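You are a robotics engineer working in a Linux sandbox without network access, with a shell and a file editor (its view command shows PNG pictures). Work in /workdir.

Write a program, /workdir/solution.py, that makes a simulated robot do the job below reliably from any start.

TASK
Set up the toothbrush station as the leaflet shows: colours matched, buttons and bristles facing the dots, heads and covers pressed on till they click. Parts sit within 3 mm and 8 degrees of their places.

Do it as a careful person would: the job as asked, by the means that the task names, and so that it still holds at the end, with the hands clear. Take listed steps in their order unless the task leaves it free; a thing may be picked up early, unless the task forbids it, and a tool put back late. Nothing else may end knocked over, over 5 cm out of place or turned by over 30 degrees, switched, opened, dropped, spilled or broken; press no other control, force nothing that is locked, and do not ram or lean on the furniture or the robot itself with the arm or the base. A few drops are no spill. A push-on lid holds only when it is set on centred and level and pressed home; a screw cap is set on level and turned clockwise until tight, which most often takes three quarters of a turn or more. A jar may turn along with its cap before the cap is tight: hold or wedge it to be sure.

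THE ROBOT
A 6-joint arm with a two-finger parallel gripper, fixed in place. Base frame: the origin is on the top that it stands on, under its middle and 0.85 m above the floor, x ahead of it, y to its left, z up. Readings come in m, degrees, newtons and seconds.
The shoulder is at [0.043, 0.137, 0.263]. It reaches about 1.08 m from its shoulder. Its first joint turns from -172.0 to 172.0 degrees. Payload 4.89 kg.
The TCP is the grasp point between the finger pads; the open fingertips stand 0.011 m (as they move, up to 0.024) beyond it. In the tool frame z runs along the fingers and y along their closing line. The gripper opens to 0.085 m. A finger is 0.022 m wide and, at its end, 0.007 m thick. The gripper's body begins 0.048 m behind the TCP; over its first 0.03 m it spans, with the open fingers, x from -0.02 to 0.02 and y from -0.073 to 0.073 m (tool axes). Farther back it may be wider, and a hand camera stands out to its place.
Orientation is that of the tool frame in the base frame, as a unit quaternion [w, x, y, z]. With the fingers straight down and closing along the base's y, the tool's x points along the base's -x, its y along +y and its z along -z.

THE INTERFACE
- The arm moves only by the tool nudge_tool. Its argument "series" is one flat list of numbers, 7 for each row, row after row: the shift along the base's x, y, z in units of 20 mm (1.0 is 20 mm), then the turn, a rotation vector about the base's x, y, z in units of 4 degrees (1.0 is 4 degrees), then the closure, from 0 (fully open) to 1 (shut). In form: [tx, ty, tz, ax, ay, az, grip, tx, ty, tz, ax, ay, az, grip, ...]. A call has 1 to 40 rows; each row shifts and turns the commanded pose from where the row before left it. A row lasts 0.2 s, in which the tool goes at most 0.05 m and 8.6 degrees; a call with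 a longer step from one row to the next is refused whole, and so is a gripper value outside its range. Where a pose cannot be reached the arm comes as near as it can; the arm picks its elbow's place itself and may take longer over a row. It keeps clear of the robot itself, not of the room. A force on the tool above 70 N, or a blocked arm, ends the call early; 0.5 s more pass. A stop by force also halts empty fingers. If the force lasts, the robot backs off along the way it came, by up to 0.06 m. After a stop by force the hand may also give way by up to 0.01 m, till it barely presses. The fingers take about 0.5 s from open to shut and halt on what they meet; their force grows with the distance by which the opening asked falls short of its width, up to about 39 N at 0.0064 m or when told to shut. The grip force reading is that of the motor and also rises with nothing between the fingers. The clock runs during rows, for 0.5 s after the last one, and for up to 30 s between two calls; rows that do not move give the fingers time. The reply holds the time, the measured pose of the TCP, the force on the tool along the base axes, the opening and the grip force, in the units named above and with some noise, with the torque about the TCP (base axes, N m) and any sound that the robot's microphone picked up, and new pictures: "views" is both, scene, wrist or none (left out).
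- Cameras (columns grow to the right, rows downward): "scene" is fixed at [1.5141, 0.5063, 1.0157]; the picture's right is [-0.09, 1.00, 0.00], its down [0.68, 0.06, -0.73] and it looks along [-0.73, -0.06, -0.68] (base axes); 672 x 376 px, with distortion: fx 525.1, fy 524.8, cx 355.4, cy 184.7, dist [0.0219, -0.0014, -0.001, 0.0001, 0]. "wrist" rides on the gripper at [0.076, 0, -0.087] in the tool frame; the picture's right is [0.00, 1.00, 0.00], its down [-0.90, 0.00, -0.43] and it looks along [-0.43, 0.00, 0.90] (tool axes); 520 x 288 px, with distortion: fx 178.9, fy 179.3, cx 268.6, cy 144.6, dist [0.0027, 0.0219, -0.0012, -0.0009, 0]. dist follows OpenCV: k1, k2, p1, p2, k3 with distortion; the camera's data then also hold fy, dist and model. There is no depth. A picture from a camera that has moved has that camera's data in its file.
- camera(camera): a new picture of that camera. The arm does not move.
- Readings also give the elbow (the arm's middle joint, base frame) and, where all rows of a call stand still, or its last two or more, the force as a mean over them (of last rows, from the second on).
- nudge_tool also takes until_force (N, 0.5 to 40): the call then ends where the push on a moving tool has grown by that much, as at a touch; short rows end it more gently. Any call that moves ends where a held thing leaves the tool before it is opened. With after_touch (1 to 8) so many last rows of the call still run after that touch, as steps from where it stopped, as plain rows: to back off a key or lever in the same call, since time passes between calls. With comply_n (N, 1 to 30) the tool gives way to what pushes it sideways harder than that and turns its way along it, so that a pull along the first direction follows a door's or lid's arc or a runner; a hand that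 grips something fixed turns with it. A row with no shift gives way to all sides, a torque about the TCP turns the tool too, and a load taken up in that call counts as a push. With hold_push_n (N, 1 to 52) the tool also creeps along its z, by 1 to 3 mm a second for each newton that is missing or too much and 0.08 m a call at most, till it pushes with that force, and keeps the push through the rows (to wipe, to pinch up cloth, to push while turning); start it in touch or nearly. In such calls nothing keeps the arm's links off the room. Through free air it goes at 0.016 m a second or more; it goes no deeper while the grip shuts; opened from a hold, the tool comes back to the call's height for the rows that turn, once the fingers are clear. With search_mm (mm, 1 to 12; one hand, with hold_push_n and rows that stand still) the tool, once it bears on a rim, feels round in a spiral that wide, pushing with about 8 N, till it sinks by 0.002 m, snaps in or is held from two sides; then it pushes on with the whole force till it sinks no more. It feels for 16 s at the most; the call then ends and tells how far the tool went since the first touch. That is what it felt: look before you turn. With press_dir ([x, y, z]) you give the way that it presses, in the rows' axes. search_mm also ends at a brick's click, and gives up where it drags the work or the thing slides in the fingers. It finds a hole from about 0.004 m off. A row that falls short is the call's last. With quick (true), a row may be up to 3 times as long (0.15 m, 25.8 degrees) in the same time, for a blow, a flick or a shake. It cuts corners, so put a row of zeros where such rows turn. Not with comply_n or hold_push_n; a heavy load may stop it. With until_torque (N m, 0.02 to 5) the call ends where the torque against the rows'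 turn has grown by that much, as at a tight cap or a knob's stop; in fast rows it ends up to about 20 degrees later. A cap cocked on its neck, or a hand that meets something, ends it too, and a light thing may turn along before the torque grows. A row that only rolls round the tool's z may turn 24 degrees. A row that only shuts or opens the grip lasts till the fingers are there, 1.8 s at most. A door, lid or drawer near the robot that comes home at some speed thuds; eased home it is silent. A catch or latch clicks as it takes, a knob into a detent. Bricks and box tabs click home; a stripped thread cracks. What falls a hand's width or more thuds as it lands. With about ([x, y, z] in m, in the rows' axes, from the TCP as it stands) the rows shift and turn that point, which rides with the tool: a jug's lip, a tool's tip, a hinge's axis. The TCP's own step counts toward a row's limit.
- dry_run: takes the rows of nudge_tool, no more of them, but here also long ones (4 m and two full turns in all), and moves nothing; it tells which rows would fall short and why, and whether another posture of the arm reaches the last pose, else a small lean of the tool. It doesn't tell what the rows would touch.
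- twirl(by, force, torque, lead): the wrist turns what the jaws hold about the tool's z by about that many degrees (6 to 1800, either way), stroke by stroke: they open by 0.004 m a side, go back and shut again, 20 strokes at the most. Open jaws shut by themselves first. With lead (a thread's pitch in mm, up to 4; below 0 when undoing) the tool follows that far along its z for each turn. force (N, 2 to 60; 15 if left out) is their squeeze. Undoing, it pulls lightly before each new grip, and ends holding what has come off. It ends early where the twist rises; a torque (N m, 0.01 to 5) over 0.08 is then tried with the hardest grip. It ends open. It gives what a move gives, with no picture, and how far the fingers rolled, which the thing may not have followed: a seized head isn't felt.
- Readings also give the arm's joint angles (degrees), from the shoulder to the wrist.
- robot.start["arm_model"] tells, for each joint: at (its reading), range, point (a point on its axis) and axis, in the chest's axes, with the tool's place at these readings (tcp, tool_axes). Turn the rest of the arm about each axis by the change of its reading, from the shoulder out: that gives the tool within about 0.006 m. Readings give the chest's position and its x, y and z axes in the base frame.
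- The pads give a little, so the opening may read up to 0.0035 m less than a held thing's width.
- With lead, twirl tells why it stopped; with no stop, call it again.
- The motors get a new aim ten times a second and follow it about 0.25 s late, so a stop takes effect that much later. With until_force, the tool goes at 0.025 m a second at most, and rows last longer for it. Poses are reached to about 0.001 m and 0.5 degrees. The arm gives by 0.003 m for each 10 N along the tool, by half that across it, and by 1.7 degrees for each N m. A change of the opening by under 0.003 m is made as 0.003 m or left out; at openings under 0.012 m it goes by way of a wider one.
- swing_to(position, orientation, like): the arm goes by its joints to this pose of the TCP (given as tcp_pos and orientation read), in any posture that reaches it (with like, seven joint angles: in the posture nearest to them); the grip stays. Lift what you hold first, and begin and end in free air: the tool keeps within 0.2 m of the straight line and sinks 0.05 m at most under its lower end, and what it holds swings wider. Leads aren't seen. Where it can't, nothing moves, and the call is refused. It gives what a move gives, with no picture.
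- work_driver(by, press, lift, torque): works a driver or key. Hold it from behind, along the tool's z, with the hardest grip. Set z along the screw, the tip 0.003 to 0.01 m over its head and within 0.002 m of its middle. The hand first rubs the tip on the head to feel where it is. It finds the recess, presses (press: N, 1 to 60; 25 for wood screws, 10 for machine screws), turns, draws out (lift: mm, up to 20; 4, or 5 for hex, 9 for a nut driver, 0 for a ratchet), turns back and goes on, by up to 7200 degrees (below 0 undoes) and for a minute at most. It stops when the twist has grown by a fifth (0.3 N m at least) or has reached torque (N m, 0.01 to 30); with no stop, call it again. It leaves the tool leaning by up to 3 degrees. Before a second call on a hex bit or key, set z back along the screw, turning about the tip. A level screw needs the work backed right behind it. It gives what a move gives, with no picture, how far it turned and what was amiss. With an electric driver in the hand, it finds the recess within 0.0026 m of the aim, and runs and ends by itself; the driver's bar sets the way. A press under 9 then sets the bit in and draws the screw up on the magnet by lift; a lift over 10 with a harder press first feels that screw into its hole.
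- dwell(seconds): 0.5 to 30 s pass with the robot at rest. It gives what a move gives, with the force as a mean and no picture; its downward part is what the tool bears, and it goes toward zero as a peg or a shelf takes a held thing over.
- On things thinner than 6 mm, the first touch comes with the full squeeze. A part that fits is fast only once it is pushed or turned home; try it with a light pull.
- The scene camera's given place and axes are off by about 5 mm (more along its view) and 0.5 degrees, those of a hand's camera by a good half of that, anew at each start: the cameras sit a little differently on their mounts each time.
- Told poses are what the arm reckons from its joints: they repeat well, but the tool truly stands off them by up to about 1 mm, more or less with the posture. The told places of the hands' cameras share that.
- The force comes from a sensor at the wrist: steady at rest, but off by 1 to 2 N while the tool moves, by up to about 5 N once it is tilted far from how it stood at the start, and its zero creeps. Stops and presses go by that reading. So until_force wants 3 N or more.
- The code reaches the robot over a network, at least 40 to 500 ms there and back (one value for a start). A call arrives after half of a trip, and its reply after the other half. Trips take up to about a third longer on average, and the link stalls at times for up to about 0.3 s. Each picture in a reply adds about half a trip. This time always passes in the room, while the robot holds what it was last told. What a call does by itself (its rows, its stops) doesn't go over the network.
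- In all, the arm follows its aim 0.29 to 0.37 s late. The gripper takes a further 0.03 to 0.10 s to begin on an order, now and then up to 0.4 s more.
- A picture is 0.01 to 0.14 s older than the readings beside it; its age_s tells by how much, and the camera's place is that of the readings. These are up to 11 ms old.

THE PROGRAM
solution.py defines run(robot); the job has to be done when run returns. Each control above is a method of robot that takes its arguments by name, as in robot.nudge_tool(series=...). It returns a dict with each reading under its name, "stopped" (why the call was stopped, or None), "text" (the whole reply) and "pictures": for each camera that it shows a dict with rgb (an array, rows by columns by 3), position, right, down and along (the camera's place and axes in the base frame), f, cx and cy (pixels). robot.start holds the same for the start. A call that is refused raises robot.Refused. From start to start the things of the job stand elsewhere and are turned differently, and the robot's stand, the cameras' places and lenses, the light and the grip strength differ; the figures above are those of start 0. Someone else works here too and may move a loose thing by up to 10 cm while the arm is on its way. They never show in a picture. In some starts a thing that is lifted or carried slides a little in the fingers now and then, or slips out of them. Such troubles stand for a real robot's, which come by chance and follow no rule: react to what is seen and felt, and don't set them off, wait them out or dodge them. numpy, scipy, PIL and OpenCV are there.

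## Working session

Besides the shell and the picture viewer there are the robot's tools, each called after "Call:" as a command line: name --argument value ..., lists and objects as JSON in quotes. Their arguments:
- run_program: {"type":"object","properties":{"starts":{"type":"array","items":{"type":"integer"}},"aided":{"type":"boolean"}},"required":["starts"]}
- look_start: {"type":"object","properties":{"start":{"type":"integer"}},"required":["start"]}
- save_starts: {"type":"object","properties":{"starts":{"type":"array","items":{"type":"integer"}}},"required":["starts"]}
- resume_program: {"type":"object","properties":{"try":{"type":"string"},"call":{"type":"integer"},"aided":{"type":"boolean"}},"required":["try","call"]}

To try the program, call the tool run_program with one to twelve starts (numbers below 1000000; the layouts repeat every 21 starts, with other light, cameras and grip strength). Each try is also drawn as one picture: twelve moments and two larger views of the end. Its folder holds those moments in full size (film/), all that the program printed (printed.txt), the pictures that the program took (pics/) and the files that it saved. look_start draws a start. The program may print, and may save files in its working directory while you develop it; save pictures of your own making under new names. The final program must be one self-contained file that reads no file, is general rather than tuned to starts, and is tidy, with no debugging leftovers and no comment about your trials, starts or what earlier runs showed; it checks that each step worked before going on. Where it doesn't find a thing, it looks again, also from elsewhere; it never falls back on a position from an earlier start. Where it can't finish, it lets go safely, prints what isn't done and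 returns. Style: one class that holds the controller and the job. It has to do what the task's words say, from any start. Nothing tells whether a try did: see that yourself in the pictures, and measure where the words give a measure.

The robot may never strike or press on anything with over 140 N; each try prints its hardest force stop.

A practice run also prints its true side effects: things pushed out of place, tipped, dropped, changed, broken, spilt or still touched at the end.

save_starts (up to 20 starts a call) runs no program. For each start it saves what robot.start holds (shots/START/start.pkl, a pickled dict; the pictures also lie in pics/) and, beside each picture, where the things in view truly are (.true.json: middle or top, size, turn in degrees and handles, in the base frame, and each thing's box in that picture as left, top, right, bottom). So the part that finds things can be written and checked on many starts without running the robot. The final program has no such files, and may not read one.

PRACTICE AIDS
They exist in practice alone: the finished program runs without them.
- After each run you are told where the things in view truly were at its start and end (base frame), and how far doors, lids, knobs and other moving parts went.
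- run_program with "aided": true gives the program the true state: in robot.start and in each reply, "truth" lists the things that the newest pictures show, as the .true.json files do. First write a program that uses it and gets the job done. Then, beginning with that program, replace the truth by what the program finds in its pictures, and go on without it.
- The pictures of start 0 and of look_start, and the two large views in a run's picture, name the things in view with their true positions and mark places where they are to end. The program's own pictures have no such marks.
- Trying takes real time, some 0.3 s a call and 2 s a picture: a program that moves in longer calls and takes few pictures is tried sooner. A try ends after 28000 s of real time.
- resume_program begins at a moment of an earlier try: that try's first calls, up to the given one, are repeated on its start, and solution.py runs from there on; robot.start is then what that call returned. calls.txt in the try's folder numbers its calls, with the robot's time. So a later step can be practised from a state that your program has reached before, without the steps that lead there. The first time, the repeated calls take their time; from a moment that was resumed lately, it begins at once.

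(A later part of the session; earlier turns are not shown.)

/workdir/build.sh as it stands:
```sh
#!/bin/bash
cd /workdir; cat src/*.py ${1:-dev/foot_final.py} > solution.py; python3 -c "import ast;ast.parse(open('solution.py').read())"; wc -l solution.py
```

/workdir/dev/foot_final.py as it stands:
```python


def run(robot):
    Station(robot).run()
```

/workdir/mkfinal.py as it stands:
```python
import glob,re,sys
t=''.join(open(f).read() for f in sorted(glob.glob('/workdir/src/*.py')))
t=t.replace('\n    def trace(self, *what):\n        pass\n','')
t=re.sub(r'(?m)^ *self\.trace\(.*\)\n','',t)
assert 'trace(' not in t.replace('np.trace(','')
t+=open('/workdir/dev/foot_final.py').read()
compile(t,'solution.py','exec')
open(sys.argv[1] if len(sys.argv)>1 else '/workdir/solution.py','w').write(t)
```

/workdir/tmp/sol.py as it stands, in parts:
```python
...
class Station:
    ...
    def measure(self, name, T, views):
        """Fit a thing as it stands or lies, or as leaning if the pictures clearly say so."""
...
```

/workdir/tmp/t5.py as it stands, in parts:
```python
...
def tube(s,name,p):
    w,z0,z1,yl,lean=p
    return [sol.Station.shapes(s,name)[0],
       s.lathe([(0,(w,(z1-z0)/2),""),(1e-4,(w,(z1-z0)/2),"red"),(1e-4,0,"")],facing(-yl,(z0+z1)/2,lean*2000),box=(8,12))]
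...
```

Call:
run_program --starts '[106,108,109,112,114,116,119,120,125,123,124,117]'

```text
start 106: the program ran to its end; ended at 1511 s after 653 calls; force stops 0; side effects: none; picture: runs/026_start106/film.png
truly, at the start (base frame, m): toothbrush dock middle [0.68, -0.054, 0.024], turned 97.0 degrees; bamboo deck plate middle [0.926, -0.075, 0.021], turned 2.0 degrees; blue toothbrush handle middle [0.421, 0.03, 0.076], turned 0.0 degrees; blue name ring middle [0.492, -0.09, 0.01], turned 0.0 degrees; pink toothbrush handle middle [0.491, 0.03, 0.076], turned 0.0 degrees; pink name ring middle [0.352, -0.091, 0.01], turned 0.0 degrees; green toothbrush handle middle [0.351, 0.029, 0.076], turned 0.0 degrees; green name ring middle [0.422, -0.09, 0.01], turned 0.0 degrees; white rinsing cup middle [1.004, 0.038, 0.049], turned -174.0 degrees; toothpaste tube with the red cap middle [1.087, -0.029, 0.068], turned -127.0 degrees; blue brush head middle [0.352, -0.031, 0.038], turned 0.0 degrees; clear head cover middle [0.848, 0.032, 0.03], turned 2.0 degrees; pink brush head middle [0.422, -0.03, 0.038], turned 0.0 degrees; clear head cover middle [0.898, 0.034, 0.03], turned 2.0 degrees; green brush head middle [0.492, -0.03, 0.038], turned 0.0 degrees; clear head cover middle [0.948, 0.036, 0.03], turned 2.0 degrees
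truly, at the end (base frame, m): toothbrush dock middle [0.68, -0.054, 0.024], turned 97.0 degrees; bamboo deck plate middle [0.679, -0.054, 0.037], turned 97.0 degrees; blue toothbrush handle middle [0.722, -0.111, 0.084], turned 98.0 degrees; blue name ring middle [0.721, -0.111, 0.13], turned 5.0 degrees; pink toothbrush handle middle [0.714, -0.049, 0.084], turned 97.0 degrees; pink name ring middle [0.714, -0.049, 0.13], turned 23.0 degrees; green toothbrush handle middle [0.706, 0.013, 0.084], turned 96.0 degrees; green name ring middle [0.706, 0.012, 0.13], turned 22.0 degrees; white rinsing cup middle [0.658, -0.097, 0.057], turned 172.0 degrees; toothpaste tube with the red cap middle [0.647, -0.013, 0.076], turned 97.0 degrees; blue brush head middle [0.722, -0.111, 0.166], turned 97.0 degrees; clear head cover middle [0.706, 0.012, 0.182], turned -2.0 degrees; pink brush head middle [0.714, -0.049, 0.166], turned 98.0 degrees; clear head cover middle [0.722, -0.111, 0.182], turned -16.0 degrees; green brush head middle [0.707, 0.013, 0.166], turned 96.0 degrees; clear head cover middle [0.714, -0.049, 0.182], turned 6.0 degrees
Setback: the plate did not come up
Setback: the tube did not come up
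The toothbrush station is set up.

start 108: the program ran to its end; ended at 1461 s after 618 calls; force stops 0; side effects: none; picture: runs/026_start108/film.png
truly, at the start (base frame, m): toothbrush dock middle [0.464, 0.427, 0.024], turned 34.0 degrees; bamboo deck plate middle [0.682, 0.579, 0.021], turned 48.0 degrees; blue toothbrush handle middle [0.26, 0.279, 0.076], turned 45.0 degrees; blue name ring middle [0.394, 0.243, 0.01], turned 45.0 degrees; pink toothbrush handle middle [0.309, 0.328, 0.076], turned 45.0 degrees; pink name ring middle [0.295, 0.145, 0.01], turned 45.0 degrees; green toothbrush handle middle [0.21, 0.23, 0.076], turned 45.0 degrees; green name ring middle [0.344, 0.194, 0.01], turned 45.0 degrees; white rinsing cup middle [0.717, 0.744, 0.049], turned 48.0 degrees; toothpaste tube with the red cap middle [0.585, 0.628, 0.068], turned 83.0 degrees; blue brush head middle [0.253, 0.187, 0.038], turned 45.0 degrees; clear head cover middle [0.546, 0.587, 0.019], turned -56.0 degrees; pink brush head middle [0.302, 0.236, 0.038], turned 45.0 degrees; clear head cover middle [0.62, 0.676, 0.019], turned 96.0 degrees; green brush head middle [0.352, 0.286, 0.038], turned 45.0 degrees; clear head cover middle [0.621, 0.757, 0.013], turned 40.0 degrees
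truly, at the end (base frame, m): toothbrush dock middle [0.464, 0.427, 0.024], turned 34.0 degrees; bamboo deck plate middle [0.464, 0.427, 0.037], turned 34.0 degrees; blue toothbrush handle middle [0.433, 0.363, 0.084], turned 36.0 degrees; blue name ring middle [0.433, 0.364, 0.13], turned 64.0 degrees; pink toothbrush handle middle [0.483, 0.398, 0.084], turned 35.0 degrees; pink name ring middle [0.483, 0.398, 0.13], turned 44.0 degrees; green toothbrush handle middle [0.535, 0.433, 0.084], turned 32.0 degrees; green name ring middle [0.536, 0.434, 0.13], turned 60.0 degrees; white rinsing cup middle [0.416, 0.427, 0.057], turned 21.0 degrees; toothpaste tube with the red cap middle [0.485, 0.475, 0.076], turned 34.0 degrees; blue brush head middle [0.433, 0.363, 0.166], turned 35.0 degrees; clear head cover middle [0.433, 0.363, 0.182], turned -17.0 degrees; pink brush head middle [0.484, 0.398, 0.166], turned 34.0 degrees; clear head cover middle [0.483, 0.398, 0.182], turned -97.0 degrees; green brush head middle [0.535, 0.433, 0.166], turned 31.0 degrees; clear head cover middle [0.535, 0.433, 0.182], turned 57.0 degrees
The toothbrush station is set up.

start 109: the program ran to its end; ended at 1207 s after 545 calls; force stops 0; side effects: none; picture: runs/026_start109/film.png
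truly, at the start (base frame, m): toothbrush dock middle [0.489, -0.492, 0.024], turned -38.0 degrees; bamboo deck plate middle [0.659, -0.668, 0.021], turned -45.0 degrees; blue toothbrush handle middle [0.323, -0.219, 0.076], turned -41.0 degrees; blue name ring middle [0.296, -0.355, 0.01], turned -41.0 degrees; pink toothbrush handle middle [0.375, -0.265, 0.076], turned -41.0 degrees; pink name ring middle [0.191, -0.263, 0.01], turned -41.0 degrees; green toothbrush handle middle [0.27, -0.173, 0.076], turned -41.0 degrees; green name ring middle [0.243, -0.309, 0.01], turned -41.0 degrees; white rinsing cup middle [0.822, -0.713, 0.049], turned -45.0 degrees; toothpaste tube with the red cap middle [0.753, -0.785, 0.068], turned -45.0 degrees; blue brush head middle [0.23, -0.218, 0.038], turned -41.0 degrees; clear head cover middle [0.685, -0.539, 0.03], turned -45.0 degrees; pink brush head middle [0.283, -0.264, 0.038], turned -41.0 degrees; clear head cover middle [0.707, -0.576, 0.019], turned 103.0 degrees; green brush head middle [0.335, -0.311, 0.038], turned -41.0 degrees; clear head cover middle [0.755, -0.609, 0.03], turned -45.0 degrees
truly, at the end (base frame, m): toothbrush dock middle [0.489, -0.492, 0.024], turned -38.0 degrees; bamboo deck plate middle [0.488, -0.492, 0.037], turned -38.0 degrees; blue toothbrush handle middle [0.418, -0.481, 0.084], turned -40.0 degrees; blue name ring middle [0.418, -0.481, 0.13], turned -20.0 degrees; pink toothbrush handle middle [0.467, -0.52, 0.084], turned -37.0 degrees; pink name ring middle [0.467, -0.519, 0.13], turned -20.0 degrees; green toothbrush handle middle [0.516, -0.558, 0.084], turned -38.0 degrees; green name ring middle [0.516, -0.558, 0.13], turned -20.0 degrees; white rinsing cup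 middle [0.474, -0.446, 0.057], turned -28.0 degrees; toothpaste tube with the red cap middle [0.541, -0.499, 0.076], turned -38.0 degrees; blue brush head middle [0.418, -0.481, 0.166], turned -39.0 degrees; clear head cover middle [0.467, -0.52, 0.182], turned -45.0 degrees; pink brush head middle [0.467, -0.52, 0.166], turned -37.0 degrees; clear head cover middle [0.516, -0.558, 0.182], turned 177.0 degrees; green brush head middle [0.515, -0.558, 0.166], turned -39.0 degrees; clear head cover middle [0.418, -0.481, 0.182], turned -33.0 degrees
The toothbrush station is set up.

start 112: the program ran to its end; ended at 1354 s after 566 calls; force stops 0; side effects: none; picture: runs/026_start112/film.png
truly, at the start (base frame, m): toothbrush dock middle [0.444, -0.438, 0.024], turned 133.0 degrees; bamboo deck plate middle [0.634, -0.647, 0.021], turned -45.0 degrees; blue toothbrush handle middle [0.319, -0.218, 0.076], turned -42.0 degrees; blue name ring middle [0.289, -0.354, 0.01], turned -42.0 degrees; pink toothbrush handle middle [0.37, -0.265, 0.076], turned -42.0 degrees; pink name ring middle [0.186, -0.26, 0.01], turned -42.0 degrees; green toothbrush handle middle [0.267, -0.171, 0.076], turned -42.0 degrees; green name ring middle [0.238, -0.307, 0.01], turned -42.0 degrees; white rinsing cup middle [0.797, -0.691, 0.049], turned -45.0 degrees; toothpaste tube with the red cap middle [0.728, -0.764, 0.068], turned -45.0 degrees; blue brush head middle [0.226, -0.216, 0.038], turned -42.0 degrees; clear head cover middle [0.659, -0.518, 0.03], turned -45.0 degrees; pink brush head middle [0.278, -0.263, 0.038], turned -42.0 degrees; clear head cover middle [0.751, -0.634, 0.019], turned -127.0 degrees; green brush head middle [0.33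, -0.31, 0.038], turned -42.0 degrees; clear head cover middle [0.73, -0.588, 0.03], turned -45.0 degrees
truly, at the end (base frame, m): toothbrush dock middle [0.444, -0.438, 0.024], turned 133.0 degrees; bamboo deck plate middle [0.444, -0.439, 0.037], turned 133.0 degrees; blue toothbrush handle middle [0.512, -0.461, 0.084], turned 132.0 degrees; blue name ring middle [0.512, -0.461, 0.13], turned -15.0 degrees; pink toothbrush handle middle [0.47, -0.415, 0.084], turned 131.0 degrees; pink name ring middle [0.47, -0.415, 0.13], turned -40.0 degrees; green toothbrush handle middle [0.427, -0.37, 0.084], turned 131.0 degrees; green name ring middle [0.427, -0.37, 0.13], turned -18.0 degrees; white rinsing cup middle [0.452, -0.487, 0.057], turned -20.0 degrees; toothpaste tube with the red cap middle [0.394, -0.425, 0.076], turned 134.0 degrees; blue brush head middle [0.512, -0.46, 0.166], turned 132.0 degrees; clear head cover middle [0.47, -0.415, 0.182], turned -45.0 degrees; pink brush head middle [0.47, -0.415, 0.166], turned 133.0 degrees; clear head cover middle [0.427, -0.371, 0.182], turned -117.0 degrees; green brush head middle [0.427, -0.37, 0.166], turned 131.0 degrees; clear head cover middle [0.512, -0.461, 0.182], turned -44.0 degrees
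The toothbrush station is set up.

start 114: the program ran to its end; ended at 1326 s after 507 calls; force stops 0; side effects: none; picture: runs/026_start114/film.png
truly, at the start (base frame, m): toothbrush dock middle [0.679, -0.046, 0.024], turned -11.0 degrees; bamboo deck plate middle [0.957, -0.07, 0.021], turned 0.0 degrees; blue toothbrush handle middle [0.421, 0.028, 0.076], turned -2.0 degrees; blue name ring middle [0.488, -0.094, 0.01], turned -2.0 degrees; pink toothbrush handle middle [0.491, 0.026, 0.076], turned -2.0 degrees; pink name ring middle [0.348, -0.09, 0.01], turned -2.0 degrees; green toothbrush handle middle [0.351, 0.03, 0.076], turned -2.0 degrees; green name ring middle [0.418, -0.092, 0.01], turned -2.0 degrees; white rinsing cup middle [1.108, 0.039, 0.049], turned -84.0 degrees; toothpaste tube with the red cap middle [1.107, -0.028, 0.068], turned -169.0 degrees; blue brush head middle [0.349, -0.03, 0.038], turned -2.0 degrees; clear head cover middle [0.884, 0.04, 0.03], turned 0.0 degrees; pink brush head middle [0.419, -0.032, 0.038], turned -2.0 degrees; clear head cover middle [0.934, 0.04, 0.03], turned 0.0 degrees; green brush head middle [0.489, -0.034, 0.038], turned -2.0 degrees; clear head cover middle [0.984, 0.04, 0.03], turned 0.0 degrees
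truly, at the end (base frame, m): toothbrush dock middle [0.679, -0.046, 0.024], turned -11.0 degrees; bamboo deck plate middle [0.679, -0.046, 0.037], turned -11.0 degrees; blue toothbrush handle middle [0.611, -0.068, 0.084], turned -12.0 degrees; blue name ring middle [0.611, -0.068, 0.13], turned 16.0 degrees; pink toothbrush handle middle [0.672, -0.081, 0.084], turned -11.0 degrees; pink name ring middle [0.672, -0.081, 0.13], turned 14.0 degrees; green toothbrush handle middle [0.732, -0.093, 0.084], turned -11.0 degrees; green name ring middle [0.732, -0.093, 0.13], turned 11.0 degrees; white rinsing cup middle [0.645, -0.012, 0.057], turned -43.0 degrees; toothpaste tube with the red cap middle [0.729, -0.028, 0.076], turned -11.0 degrees; blue brush head middle [0.611, -0.069, 0.166], turned -11.0 degrees; clear head cover middle [0.672, -0.081, 0.182], turned -8.0 degrees; pink brush head middle [0.672, -0.081, 0.166], turned -12.0 degrees; clear head cover middle [0.611, -0.068, 0.182], turned 0.0 degrees; green brush head middle [0.732, -0.093, 0.166], turned -11.0 degrees; clear head cover middle [0.732, -0.092, 0.182], turned 2.0 degrees
The toothbrush station is set up.

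start 116: the program ran to its end; ended at 1534 s after 661 calls; force stops 0; side effects: none; picture: runs/026_start116/film.png
truly, at the start (base frame, m): toothbrush dock middle [0.681, -0.022, 0.024], turned 20.0 degrees; bamboo deck plate middle [0.958, -0.07, 0.021], turned 4.0 degrees; blue toothbrush handle middle [0.407, 0.016, 0.076], turned -3.0 degrees; blue name ring middle [0.47, -0.108, 0.01], turned -3.0 degrees; pink toothbrush handle middle [0.477, 0.012, 0.076], turned -3.0 degrees; pink name ring middle [0.33, -0.1, 0.01], turned -3.0 degrees; green toothbrush handle middle [0.337, 0.02, 0.076], turned -3.0 degrees; green name ring middle [0.4, -0.104, 0.01], turned -3.0 degrees; white rinsing cup middle [1.113, 0.049, 0.049], turned -5.0 degrees; toothpaste tube with the red cap middle [1.108, -0.077, 0.068], turned 4.0 degrees; blue brush head middle [0.334, -0.04, 0.038], turned -3.0 degrees; clear head cover middle [1.02, 0.028, 0.019], turned -169.0 degrees; pink brush head middle [0.404, -0.044, 0.038], turned -3.0 degrees; clear head cover middle [0.888, 0.035, 0.018], turned 15.0 degrees; green brush head middle [0.473, -0.048, 0.038], turned -3.0 degrees; clear head cover middle [0.944, 0.041, 0.018], turned -88.0 degrees
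truly, at the end (base frame, m): toothbrush dock middle [0.681, -0.022, 0.024], turned 20.0 degrees; bamboo deck plate middle [0.681, -0.022, 0.037], turned 20.0 degrees; blue toothbrush handle middle [0.634, -0.077, 0.084], turned 22.0 degrees; blue name ring middle [0.635, -0.077, 0.13], turned -43.0 degrees; pink toothbrush handle middle [0.693, -0.055, 0.084], turned 20.0 degrees; pink name ring middle [0.692, -0.055, 0.13], turned 14.0 degrees; green toothbrush handle middle [0.751, -0.033, 0.084], turned 20.0 degrees; green name ring middle [0.751, -0.033, 0.13], turned 21.0 degrees; white rinsing cup middle [0.634, -0.01, 0.057], turned 20.0 degrees; toothpaste tube with the red cap middle [0.714, 0.019, 0.076], turned 23.0 degrees; blue brush head middle [0.635, -0.077, 0.166], turned 21.0 degrees; clear head cover middle [0.635, -0.077, 0.182], turned -98.0 degrees; pink brush head middle [0.693, -0.055, 0.166], turned 20.0 degrees; clear head cover middle [0.693, -0.055, 0.182], turned 70.0 degrees; green brush head middle [0.751, -0.034, 0.166], turned 20.0 degrees; clear head cover middle [0.751, -0.033, 0.182], turned -29.0 degrees
Setback: the pink handle slipped out
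The toothbrush station is set up.

start 119: the program ran to its end; ended at 1390 s after 664 calls; force stops 0; side effects: none; picture: runs/026_start119/film.png
truly, at the start (base frame, m): toothbrush dock middle [0.733, -0.057, 0.024], turned -103.0 degrees; bamboo deck plate middle [0.938, -0.057, 0.021], turned 0.0 degrees; blue toothbrush handle middle [0.408, 0.022, 0.076], turned 6.0 degrees; blue name ring middle [0.491, -0.09, 0.01], turned 6.0 degrees; pink toothbrush handle middle [0.477, 0.029, 0.076], turned 6.0 degrees; pink name ring middle [0.352, -0.106, 0.01], turned 6.0 degrees; green toothbrush handle middle [0.338, 0.014, 0.076], turned 6.0 degrees; green name ring middle [0.421, -0.098, 0.01], turned 6.0 degrees; white rinsing cup middle [1.085, 0.027, 0.049], turned 0.0 degrees; toothpaste tube with the red cap middle [1.088, -0.073, 0.068], turned 0.0 degrees; blue brush head middle [0.345, -0.046, 0.038], turned 6.0 degrees; clear head cover middle [0.995, 0.215, 0.013], turned -43.0 degrees; pink brush head middle [0.415, -0.038, 0.038], turned 6.0 degrees; clear head cover middle [0.915, 0.053, 0.03], turned 0.0 degrees; green brush head middle [0.484, -0.031, 0.038], turned 6.0 degrees; clear head cover middle [0.965, 0.053, 0.03], turned 0.0 degrees
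truly, at the end (base frame, m): toothbrush dock middle [0.733, -0.057, 0.024], turned -103.0 degrees; bamboo deck plate middle [0.734, -0.056, 0.037], turned -103.0 degrees; blue toothbrush handle middle [0.714, 0.012, 0.084], turned -102.0 degrees; blue name ring middle [0.714, 0.012, 0.13], turned 25.0 degrees; pink toothbrush handle middle [0.7, -0.048, 0.084], turned -104.0 degrees; pink name ring middle [0.701, -0.049, 0.13], turned 20.0 degrees; green toothbrush handle middle [0.685, -0.109, 0.084], turned -104.0 degrees; green name ring middle [0.685, -0.109, 0.13], turned 17.0 degrees; white rinsing cup middle [0.769, -0.023, 0.057], turned 17.0 degrees; toothpaste tube with the red cap middle [0.75, -0.107, 0.076], turned -103.0 degrees; blue brush head middle [0.713, 0.012, 0.166], turned -103.0 degrees; clear head cover middle [0.686, -0.108, 0.182], turned -60.0 degrees; pink brush head middle [0.7, -0.048, 0.166], turned -105.0 degrees; clear head cover middle [0.714, 0.012, 0.182], turned -7.0 degrees; green brush head middle [0.685, -0.108, 0.166], turned -105.0 degrees; clear head cover middle [0.7, -0.048, 0.182], turned -8.0 degrees
Setback: the arm was stopped on its way: stopped in row 3: the force on the tool changed by as much as was asked; the commanded pose now lies on the row's line, as far along as the tool got
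Setback: the arm was stopped on its way: stopped in row 5: the force on the tool changed by as much as was asked; the commanded pose now lies on the row's line, as far along as the tool got
The toothbrush station is set up.

start 120: the program ran to its end; ended at 1294 s after 557 calls; force stops 0; side effects: none; picture: runs/026_start120/film.png
truly, at the start (base frame, m): toothbrush dock middle [0.685, -0.081, 0.024], turned -175.0 degrees; bamboo deck plate middle [0.928, -0.075, 0.021], turned -1.0 degrees; blue toothbrush handle middle [0.42, 0.017, 0.076], turned 4.0 degrees; blue name ring middle [0.499, -0.097, 0.01], turned 4.0 degrees; pink toothbrush handle middle [0.49, 0.022, 0.076], turned 4.0 degrees; pink name ring middle [0.359, -0.108, 0.01], turned 4.0 degrees; green toothbrush handle middle [0.35, 0.012, 0.076], turned 4.0 degrees; green name ring middle [0.429, -0.103, 0.01], turned 4.0 degrees; white rinsing cup middle [1.076, 0.006, 0.049], turned -1.0 degrees; toothpaste tube with the red cap middle [1.094, -0.064, 0.068], turned 129.0 degrees; blue brush head middle [0.355, -0.049, 0.038], turned 4.0 degrees; clear head cover middle [0.856, 0.036, 0.03], turned -1.0 degrees; pink brush head middle [0.425, -0.043, 0.038], turned 4.0 degrees; clear head cover middle [0.907, 0.02, 0.019], turned -87.0 degrees; green brush head middle [0.494, -0.038, 0.038], turned 4.0 degrees; clear head cover middle [0.956, 0.034, 0.03], turned -1.0 degrees
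truly, at the end (base frame, m): toothbrush dock middle [0.685, -0.081, 0.024], turned -175.0 degrees; bamboo deck plate middle [0.684, -0.081, 0.037], turned -174.0 degrees; blue toothbrush handle middle [0.743, -0.04, 0.084], turned -175.0 degrees; blue name ring middle [0.743, -0.04, 0.13], turned 9.0 degrees; pink toothbrush handle middle [0.681, -0.047, 0.084], turned -175.0 degrees; pink name ring middle [0.681, -0.047, 0.13], turned 22.0 degrees; green toothbrush handle middle [0.619, -0.051, 0.084], turned -173.0 degrees; green name ring middle [0.619, -0.051, 0.13], turned 22.0 degrees; white rinsing cup middle [0.727, -0.105, 0.057], turned -14.0 degrees; toothpaste tube with the red cap middle [0.642, -0.111, 0.076], turned -174.0 degrees; blue brush head middle [0.743, -0.04, 0.166], turned -175.0 degrees; clear head cover middle [0.681, -0.047, 0.182], turned -5.0 degrees; pink brush head middle [0.681, -0.046, 0.166], turned -175.0 degrees; clear head cover middle [0.62, -0.052, 0.182], turned -163.0 degrees; green brush head middle [0.619, -0.051, 0.166], turned -174.0 degrees; clear head cover middle [0.743, -0.04, 0.182], turned -6.0 degrees
The toothbrush station is set up.

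start 125: the program ran to its end; ended at 1278 s after 503 calls; force stops 0; side effects: none; picture: runs/026_start125/film.png
truly, at the start (base frame, m): toothbrush dock middle [0.64, -0.035, 0.024], turned 76.0 degrees; bamboo deck plate middle [0.941, -0.071, 0.021], turned 2.0 degrees; blue toothbrush handle middle [0.407, 0.027, 0.076], turned 2.0 degrees; blue name ring middle [0.481, -0.091, 0.01], turned 2.0 degrees; pink toothbrush handle middle [0.477, 0.029, 0.076], turned 2.0 degrees; pink name ring middle [0.341, -0.095, 0.01], turned 2.0 degrees; green toothbrush handle middle [0.337, 0.024, 0.076], turned 2.0 degrees; green name ring middle [0.411, -0.093, 0.01], turned 2.0 degrees; white rinsing cup middle [1.085, 0.016, 0.049], turned 2.0 degrees; toothpaste tube with the red cap middle [1.091, -0.083, 0.068], turned 2.0 degrees; blue brush head middle [0.339, -0.036, 0.038], turned 2.0 degrees; clear head cover middle [0.865, 0.036, 0.03], turned 2.0 degrees; pink brush head middle [0.409, -0.033, 0.038], turned 2.0 degrees; clear head cover middle [0.915, 0.037, 0.03], turned 2.0 degrees; green brush head middle [0.479, -0.031, 0.038], turned 2.0 degrees; clear head cover middle [0.965, 0.039, 0.03], turned 2.0 degrees
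truly, at the end (base frame, m): toothbrush dock middle [0.64, -0.035, 0.024], turned 76.0 degrees; bamboo deck plate middle [0.639, -0.036, 0.037], turned 76.0 degrees; blue toothbrush handle middle [0.659, -0.104, 0.084], turned 74.0 degrees; blue name ring middle [0.659, -0.104, 0.13], turned 22.0 degrees; pink toothbrush handle middle [0.674, -0.044, 0.084], turned 75.0 degrees; pink name ring middle [0.674, -0.044, 0.13], turned 6.0 degrees; green toothbrush handle middle [0.688, 0.016, 0.084], turned 77.0 degrees; green name ring middle [0.688, 0.016, 0.13], turned 7.0 degrees; white rinsing cup middle [0.605, -0.067, 0.057], turned 19.0 degrees; toothpaste tube with the red cap middle [0.624, 0.015, 0.076], turned 79.0 degrees; blue brush head middle [0.66, -0.104, 0.166], turned 75.0 degrees; clear head cover middle [0.688, 0.016, 0.182], turned -12.0 degrees; pink brush head middle [0.674, -0.044, 0.166], turned 76.0 degrees; clear head cover middle [0.674, -0.044, 0.182], turned -4.0 degrees; green brush head middle [0.688, 0.016, 0.166], turned 78.0 degrees; clear head cover middle [0.659, -0.104, 0.182], turned -5.0 degrees
The toothbrush station is set up.

start 123: the program ran to its end; ended at 1311 s after 538 calls; force stops 0; side effects: none; picture: runs/026_start123/film.png
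truly, at the start (base frame, m): toothbrush dock middle [0.687, -0.042, 0.024], turned -156.0 degrees; bamboo deck plate middle [0.948, -0.068, 0.021], turned 2.0 degrees; blue toothbrush handle middle [0.422, 0.017, 0.076], turned -1.0 degrees; blue name ring middle [0.49, -0.104, 0.01], turned -1.0 degrees; pink toothbrush handle middle [0.492, 0.016, 0.076], turned -1.0 degrees; pink name ring middle [0.35, -0.101, 0.01], turned -1.0 degrees; green toothbrush handle middle [0.352, 0.019, 0.076], turned -1.0 degrees; green name ring middle [0.42, -0.103, 0.01], turned -1.0 degrees; white rinsing cup middle [1.107, 0.011, 0.049], turned -30.0 degrees; toothpaste tube with the red cap middle [1.099, -0.078, 0.068], turned 2.0 degrees; blue brush head middle [0.351, -0.042, 0.038], turned -1.0 degrees; clear head cover middle [0.871, 0.038, 0.03], turned 2.0 degrees; pink brush head middle [0.421, -0.043, 0.038], turned -1.0 degrees; clear head cover middle [0.921, 0.04, 0.03], turned 2.0 degrees; green brush head middle [0.491, -0.044, 0.038], turned -1.0 degrees; clear head cover middle [0.986, 0.048, 0.019], turned -107.0 degrees
truly, at the end (base frame, m): toothbrush dock middle [0.687, -0.042, 0.024], turned -156.0 degrees; bamboo deck plate middle [0.687, -0.042, 0.037], turned -156.0 degrees; blue toothbrush handle middle [0.73, 0.014, 0.084], turned -155.0 degrees; blue name ring middle [0.73, 0.014, 0.13], turned 20.0 degrees; pink toothbrush handle middle [0.673, -0.01, 0.084], turned -156.0 degrees; pink name ring middle [0.673, -0.01, 0.13], turned 22.0 degrees; green toothbrush handle middle [0.617, -0.036, 0.084], turned -156.0 degrees; green name ring middle [0.616, -0.036, 0.13], turned 21.0 degrees; white rinsing cup middle [0.734, -0.05, 0.057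], turned -6.0 degrees; toothpaste tube with the red cap middle [0.657, -0.086, 0.076], turned -157.0 degrees; blue brush head middle [0.73, 0.015, 0.166], turned -156.0 degrees; clear head cover middle [0.73, 0.014, 0.182], turned -1.0 degrees; pink brush head middle [0.673, -0.01, 0.166], turned -157.0 degrees; clear head cover middle [0.617, -0.036, 0.182], turned -4.0 degrees; green brush head middle [0.617, -0.035, 0.166], turned -157.0 degrees; clear head cover middle [0.673, -0.01, 0.182], turned -128.0 degrees
The toothbrush station is set up.

start 124: the program ran to its end; ended at 1322 s after 544 calls; force stops 0; side effects: none; picture: runs/026_start124/film.png
truly, at the start (base frame, m): toothbrush dock middle [0.664, -0.05, 0.024], turned -63.0 degrees; bamboo deck plate middle [0.956, -0.077, 0.021], turned 1.0 degrees; blue toothbrush handle middle [0.402, 0.017, 0.076], turned -2.0 degrees; blue name ring middle [0.468, -0.105, 0.01], turned -2.0 degrees; pink toothbrush handle middle [0.472, 0.014, 0.076], turned -2.0 degrees; pink name ring middle [0.328, -0.101, 0.01], turned -2.0 degrees; green toothbrush handle middle [0.332, 0.019, 0.076], turned -2.0 degrees; green name ring middle [0.398, -0.103, 0.01], turned -2.0 degrees; white rinsing cup middle [1.101, 0.011, 0.049], turned 1.0 degrees; toothpaste tube with the red cap middle [1.087, -0.062, 0.068], turned 98.0 degrees; blue brush head middle [0.33, -0.041, 0.038], turned -2.0 degrees; clear head cover middle [0.881, 0.031, 0.03], turned 1.0 degrees; pink brush head middle [0.4, -0.044, 0.038], turned -2.0 degrees; clear head cover middle [0.931, 0.032, 0.03], turned 1.0 degrees; green brush head middle [0.47, -0.046, 0.038], turned -2.0 degrees; clear head cover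 middle [0.981, 0.033, 0.03], turned 1.0 degrees
truly, at the end (base frame, m): toothbrush dock middle [0.721, -0.066, 0.024], turned -63.0 degrees; bamboo deck plate middle [0.721, -0.067, 0.037], turned -63.0 degrees; blue toothbrush handle middle [0.662, -0.026, 0.084], turned -60.0 degrees; blue name ring middle [0.661, -0.026, 0.13], turned 58.0 degrees; pink toothbrush handle middle [0.69, -0.083, 0.084], turned -62.0 degrees; pink name ring middle [0.69, -0.082, 0.13], turned 3.0 degrees; green toothbrush handle middle [0.718, -0.138, 0.084], turned -61.0 degrees; green name ring middle [0.717, -0.138, 0.13], turned -1.0 degrees; white rinsing cup middle [0.728, -0.018, 0.057], turned 44.0 degrees; toothpaste tube with the red cap middle [0.766, -0.095, 0.076], turned -65.0 degrees; blue brush head middle [0.661, -0.026, 0.166], turned -62.0 degrees; clear head cover middle [0.718, -0.138, 0.182], turned -17.0 degrees; pink brush head middle [0.69, -0.083, 0.166], turned -62.0 degrees; clear head cover middle [0.69, -0.083, 0.182], turned -15.0 degrees; green brush head middle [0.718, -0.138, 0.166], turned -63.0 degrees; clear head cover middle [0.662, -0.026, 0.182], turned -17.0 degrees
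The toothbrush station is set up.

start 117: the program ran to its end; ended at 1286 s after 520 calls; force stops 0; side effects: none; picture: runs/026_start117/film.png
truly, at the start (base frame, m): toothbrush dock middle [0.685, 0.003, 0.024], turned -109.0 degrees; bamboo deck plate middle [0.939, -0.027, 0.021], turned -1.0 degrees; blue toothbrush handle middle [0.408, 0.081, 0.076], turned 2.0 degrees; blue name ring middle [0.482, -0.036, 0.01], turned 2.0 degrees; pink toothbrush handle middle [0.478, 0.083, 0.076], turned 2.0 degrees; pink name ring middle [0.343, -0.042, 0.01], turned 2.0 degrees; green toothbrush handle middle [0.338, 0.078, 0.076], turned 2.0 degrees; green name ring middle [0.413, -0.039, 0.01], turned 2.0 degrees; white rinsing cup middle [1.087, 0.054, 0.049], turned -1.0 degrees; toothpaste tube with the red cap middle [1.089, -0.046, 0.068], turned -1.0 degrees; blue brush head middle [0.34, 0.018, 0.038], turned 2.0 degrees; clear head cover middle [0.868, 0.083, 0.03], turned -1.0 degrees; pink brush head middle [0.41, 0.02, 0.038], turned 2.0 degrees; clear head cover middle [1.102, 0.157, 0.013], turned 94.0 degrees; green brush head middle [0.48, 0.023, 0.038], turned 2.0 degrees; clear head cover middle [0.968, 0.082, 0.03], turned -1.0 degrees
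truly, at the end (base frame, m): toothbrush dock middle [0.685, 0.003, 0.024], turned -109.0 degrees; bamboo deck plate middle [0.686, 0.003, 0.037], turned -109.0 degrees; blue toothbrush handle middle [0.672, 0.073, 0.084], turned -108.0 degrees; blue name ring middle [0.672, 0.073, 0.13], turned 16.0 degrees; pink toothbrush handle middle [0.653, 0.015, 0.084], turned -109.0 degrees; pink name ring middle [0.653, 0.014, 0.13], turned 17.0 degrees; green toothbrush handle middle [0.632, -0.045, 0.084], turned -108.0 degrees; green name ring middle [0.632, -0.045, 0.13], turned 14.0 degrees; white rinsing cup middle [0.725, 0.033, 0.057], turned 36.0 degrees; toothpaste tube with the red cap middle [0.697, -0.049, 0.076], turned -109.0 degrees; blue brush head middle [0.672, 0.073, 0.166], turned -109.0 degrees; clear head cover middle [0.633, -0.044, 0.182], turned -6.0 degrees; pink brush head middle [0.653, 0.015, 0.166], turned -110.0 degrees; clear head cover middle [0.672, 0.073, 0.182], turned 113.0 degrees; green brush head middle [0.632, -0.044, 0.166], turned -110.0 degrees; clear head cover middle [0.653, 0.014, 0.182], turned 1.0 degrees
The toothbrush station is set up.
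```

```bash
cd /workdir; cmp solution.py tmp/final_v1.py && echo same; ls runs/026_start106 runs/026_start106/film | head -40; head -c 600 runs/026_start106/printed.txt; echo; head -5 runs/026_start106/calls.txt | cut -c1-250; ls runs/026_start106/pics | head -5; ls runs/026_start106/pics | wc -l
```

```text
same
runs/026_start106:
calls.txt
film
film.png
pics
printed.txt
solution.py

runs/026_start106/film:
00_0s.png
01_76s.png
02_121s.png
03_187s.png
04_268s.png
05_388s.png
06_481s.png
07_666s.png
08_918s.png
09_1133s.png
10_1331s.png
11_1511s.png
Setback: the plate did not come up
Setback: the tube did not come up
The toothbrush station is set up.

1 2.1 s nudge_tool
2 6.5 s nudge_tool
3 6.6 s camera
4 9.3 s nudge_tool
5 9.4 s camera
000_scene.json
000_scene.png
000_wrist.json
000_wrist.png
004_wrist.json
362
```

View /workdir/runs/026_start119/film.png

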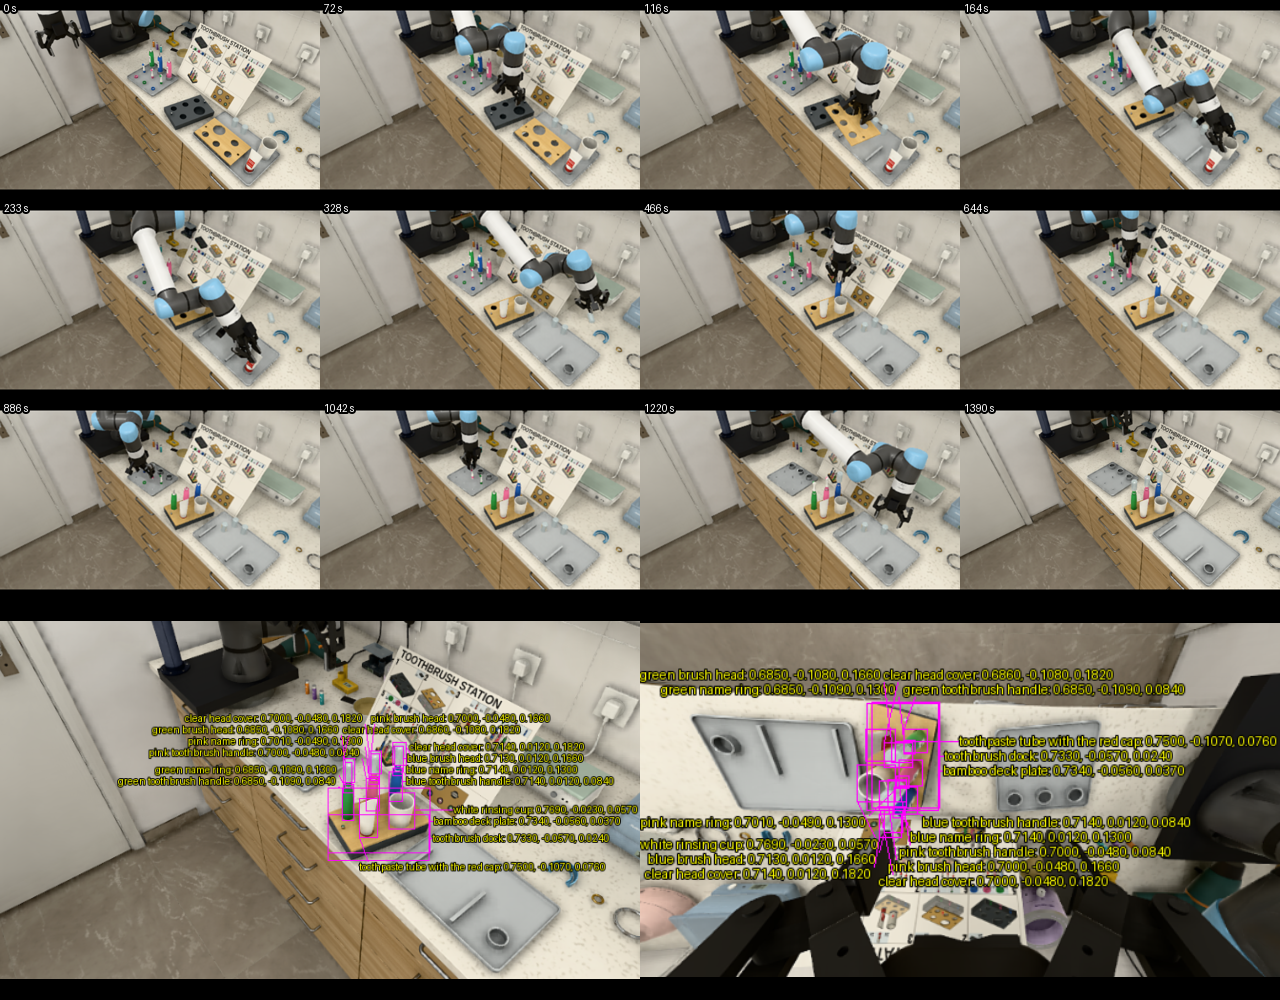

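```bash
cd /workdir; cat > dev/measure.py <<'EOF'
"""usage: measure.py file ; line: start | dock x y yaw | plate x y yaw | 3x(handle x y yaw, ring x y) | cup x y | tube x y yaw | 3x head x y yaw | 3x cover x y  (mm)"""
import sys,numpy as np
W={'b':(-62,-34.5),'p':(0,-34.5),'g':(62,-34.5),'cup':(-40,27.5),'tube':(45,27.5),'plate':(0,0)}
for l in open(sys.argv[1]):
    f=[list(map(float,p.split())) for p in l.split('|')]
    (n,),d,pl,hr,cup,tube,hd,cv=f; a=np.radians(d[2]); R=np.array([[np.cos(a),-np.sin(a)],[np.sin(a),np.cos(a)]])
    e=lambda k,p:np.linalg.norm(np.array(d[:2])+R@W[k]-p[:2]); y=lambda v:abs((v-d[2]+180)%360-180)
    E=[e('plate',pl),e('cup',cup),e('tube',tube)]; Y=[y(pl[2]),y(tube[2])]
    for i,k in enumerate('bpg'):
        E+=[e(k,hr[5*i:]),e(k,hr[5*i+3:]),e(k,hd[3*i:]),min(e(k,cv[2*j:]) for j in range(3))]; Y+=[y(hr[5*i+2]),y(hd[3*i+2])]
    print(int(n),f'worst {max(E):.1f} mm, {max(Y):.0f} deg','OK' if max(E)<3 and max(Y)<8 else 'FAIL')
EOF
cat > tmp/r26.txt <<'EOF'
106|680 -54 97|679 -54 97|722 -111 98 721 -111 714 -49 97 714 -49 706 13 96 706 12|658 -97|647 -13 97|722 -111 97 714 -49 98 707 13 96|706 12 722 -111 714 -49
108|464 427 34|464 427 34|433 363 36 433 364 483 398 35 483 398 535 433 32 536 434|416 427|485 475 34|433 363 35 484 398 34 535 433 31|433 363 483 398 535 433
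109|489 -492 -38|488 -492 -38|418 -481 -40 418 -481 467 -520 -37 467 -519 516 -558 -38 516 -558|474 -446|541 -499 -38|418 -481 -39 467 -520 -37 515 -558 -39|467 -520 516 -558 418 -481
112|444 -438 133|444 -439 133|512 -461 132 512 -461 470 -415 131 470 -415 427 -370 131 427 -370|452 -487|394 -425 134|512 -460 132 470 -415 133 427 -370 131|470 -415 427 -371 512 -461
114|679 -46 -11|679 -46 -11|611 -68 -12 611 -68 672 -81 -11 672 -81 732 -93 -11 732 -93|645 -12|729 -28 -11|611 -69 -11 672 -81 -12 732 -93 -11|672 -81 611 -68 732 -92
116|681 -22 20|681 -22 20|634 -77 22 635 -77 693 -55 20 692 -55 751 -33 20 751 -33|634 -10|714 19 23|635 -77 21 693 -55 20 751 -34 20|635 -77 693 -55 751 -33
119|733 -57 -103|734 -56 -103|714 12 -102 714 12 700 -48 -104 701 -49 685 -109 -104 685 -109|769 -23|750 -107 -103|713 12 -103 700 -48 -105 685 -108 -105|686 -108 714 12 700 -48
120|685 -81 -175|684 -81 -174|743 -40 -175 743 -40 681 -47 -175 681 -47 619 -51 -173 619 -51|727 -105|642 -111 -174|743 -40 -175 681 -46 -175 619 -51 -174|681 -47 620 -52 743 -40
125|640 -35 76|639 -36 76|659 -104 74 659 -104 674 -44 75 674 -44 688 16 77 688 16|605 -67|624 15 79|660 -104 75 674 -44 76 688 16 78|688 16 674 -44 659 -104
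123|687 -42 -156|687 -42 -156|730 14 -155 730 14 673 -10 -156 673 -10 617 -36 -156 616 -36|734 -50|657 -86 -157|730 15 -156 673 -10 -157 617 -35 -157|730 14 617 -36 673 -10
124|721 -66 -63|721 -67 -63|662 -26 -60 661 -26 690 -83 -62 690 -82 718 -138 -61 717 -138|728 -18|766 -95 -65|661 -26 -62 690 -83 -62 718 -138 -63|718 -138 690 -83 662 -26
117|685 3 -109|686 3 -109|672 73 -108 672 73 653 15 -109 653 14 632 -45 -108 632 -45|725 33|697 -49 -109|672 73 -109 653 15 -110 632 -44 -110|633 -44 672 73 653 14
EOF
python dev/measure.py tmp/r26.txt; for s in 106 116 119; do echo "== $s"; grep -v -E "s (nudge_tool|camera)$" runs/026_start$s/calls.txt | cut -c1-200 | head -30; done
```

```text
106 worst 1.4 mm, 1 deg OK
108 worst 1.6 mm, 3 deg OK
109 worst 1.7 mm, 2 deg OK
112 worst 1.9 mm, 2 deg OK
114 worst 1.8 mm, 1 deg OK
116 worst 1.5 mm, 3 deg OK
119 worst 1.7 mm, 2 deg OK
120 worst 1.6 mm, 2 deg OK
125 worst 1.6 mm, 3 deg OK
123 worst 1.1 mm, 1 deg OK
124 worst 1.8 mm, 3 deg OK
117 worst 1.5 mm, 1 deg OK
== 106
== 116
== 119
```

View /workdir/runs/026_start106/film.png

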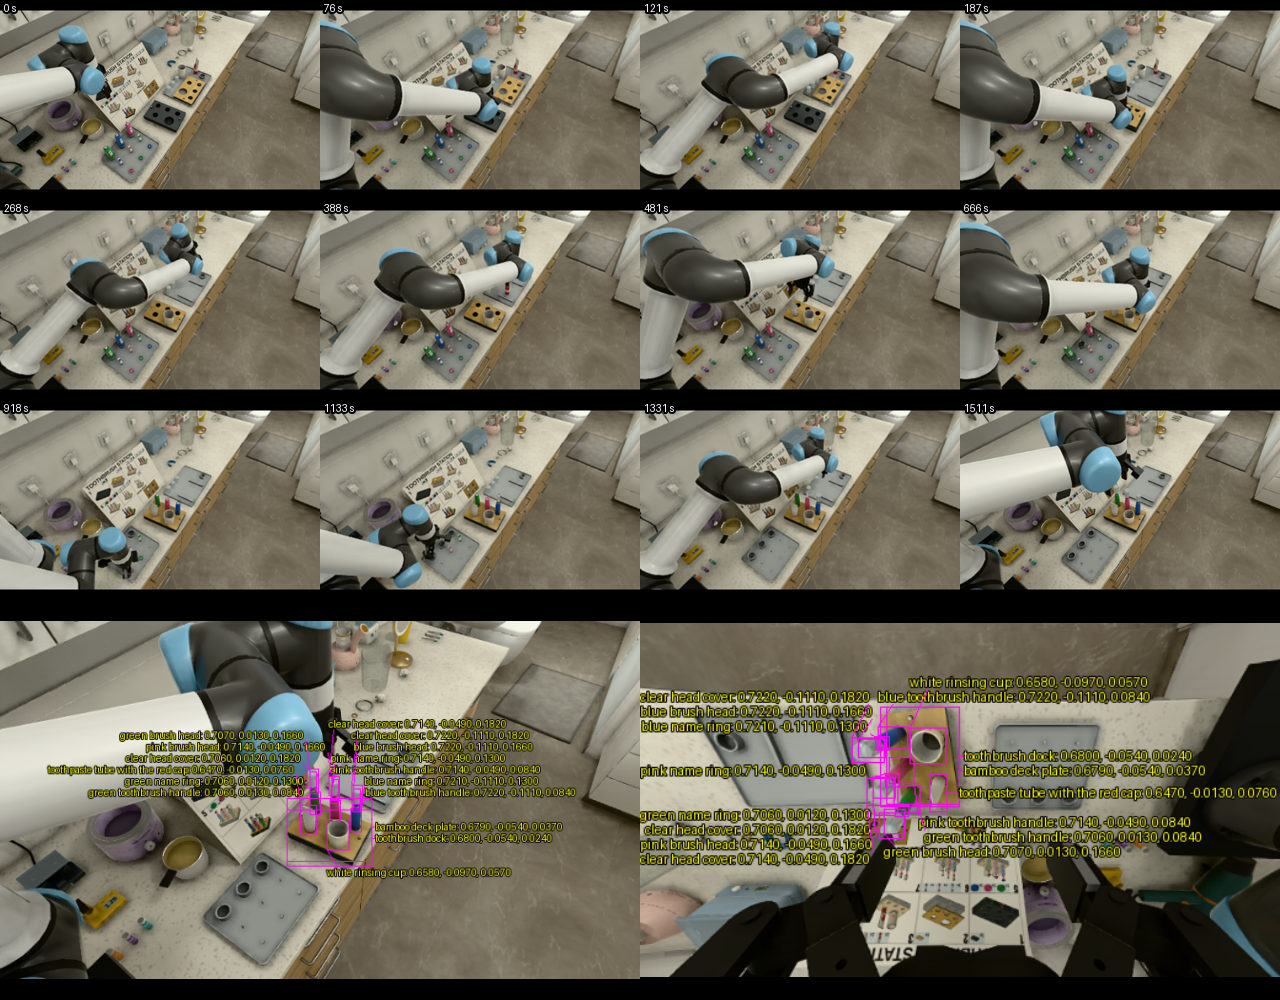

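```bash
cd /workdir
./build.sh dev/foot_dev.py; ls tmp/resume.txt 2>&1
```

```text
1849 solution.py
ls: cannot access 'tmp/resume.txt': No such file or directory
```

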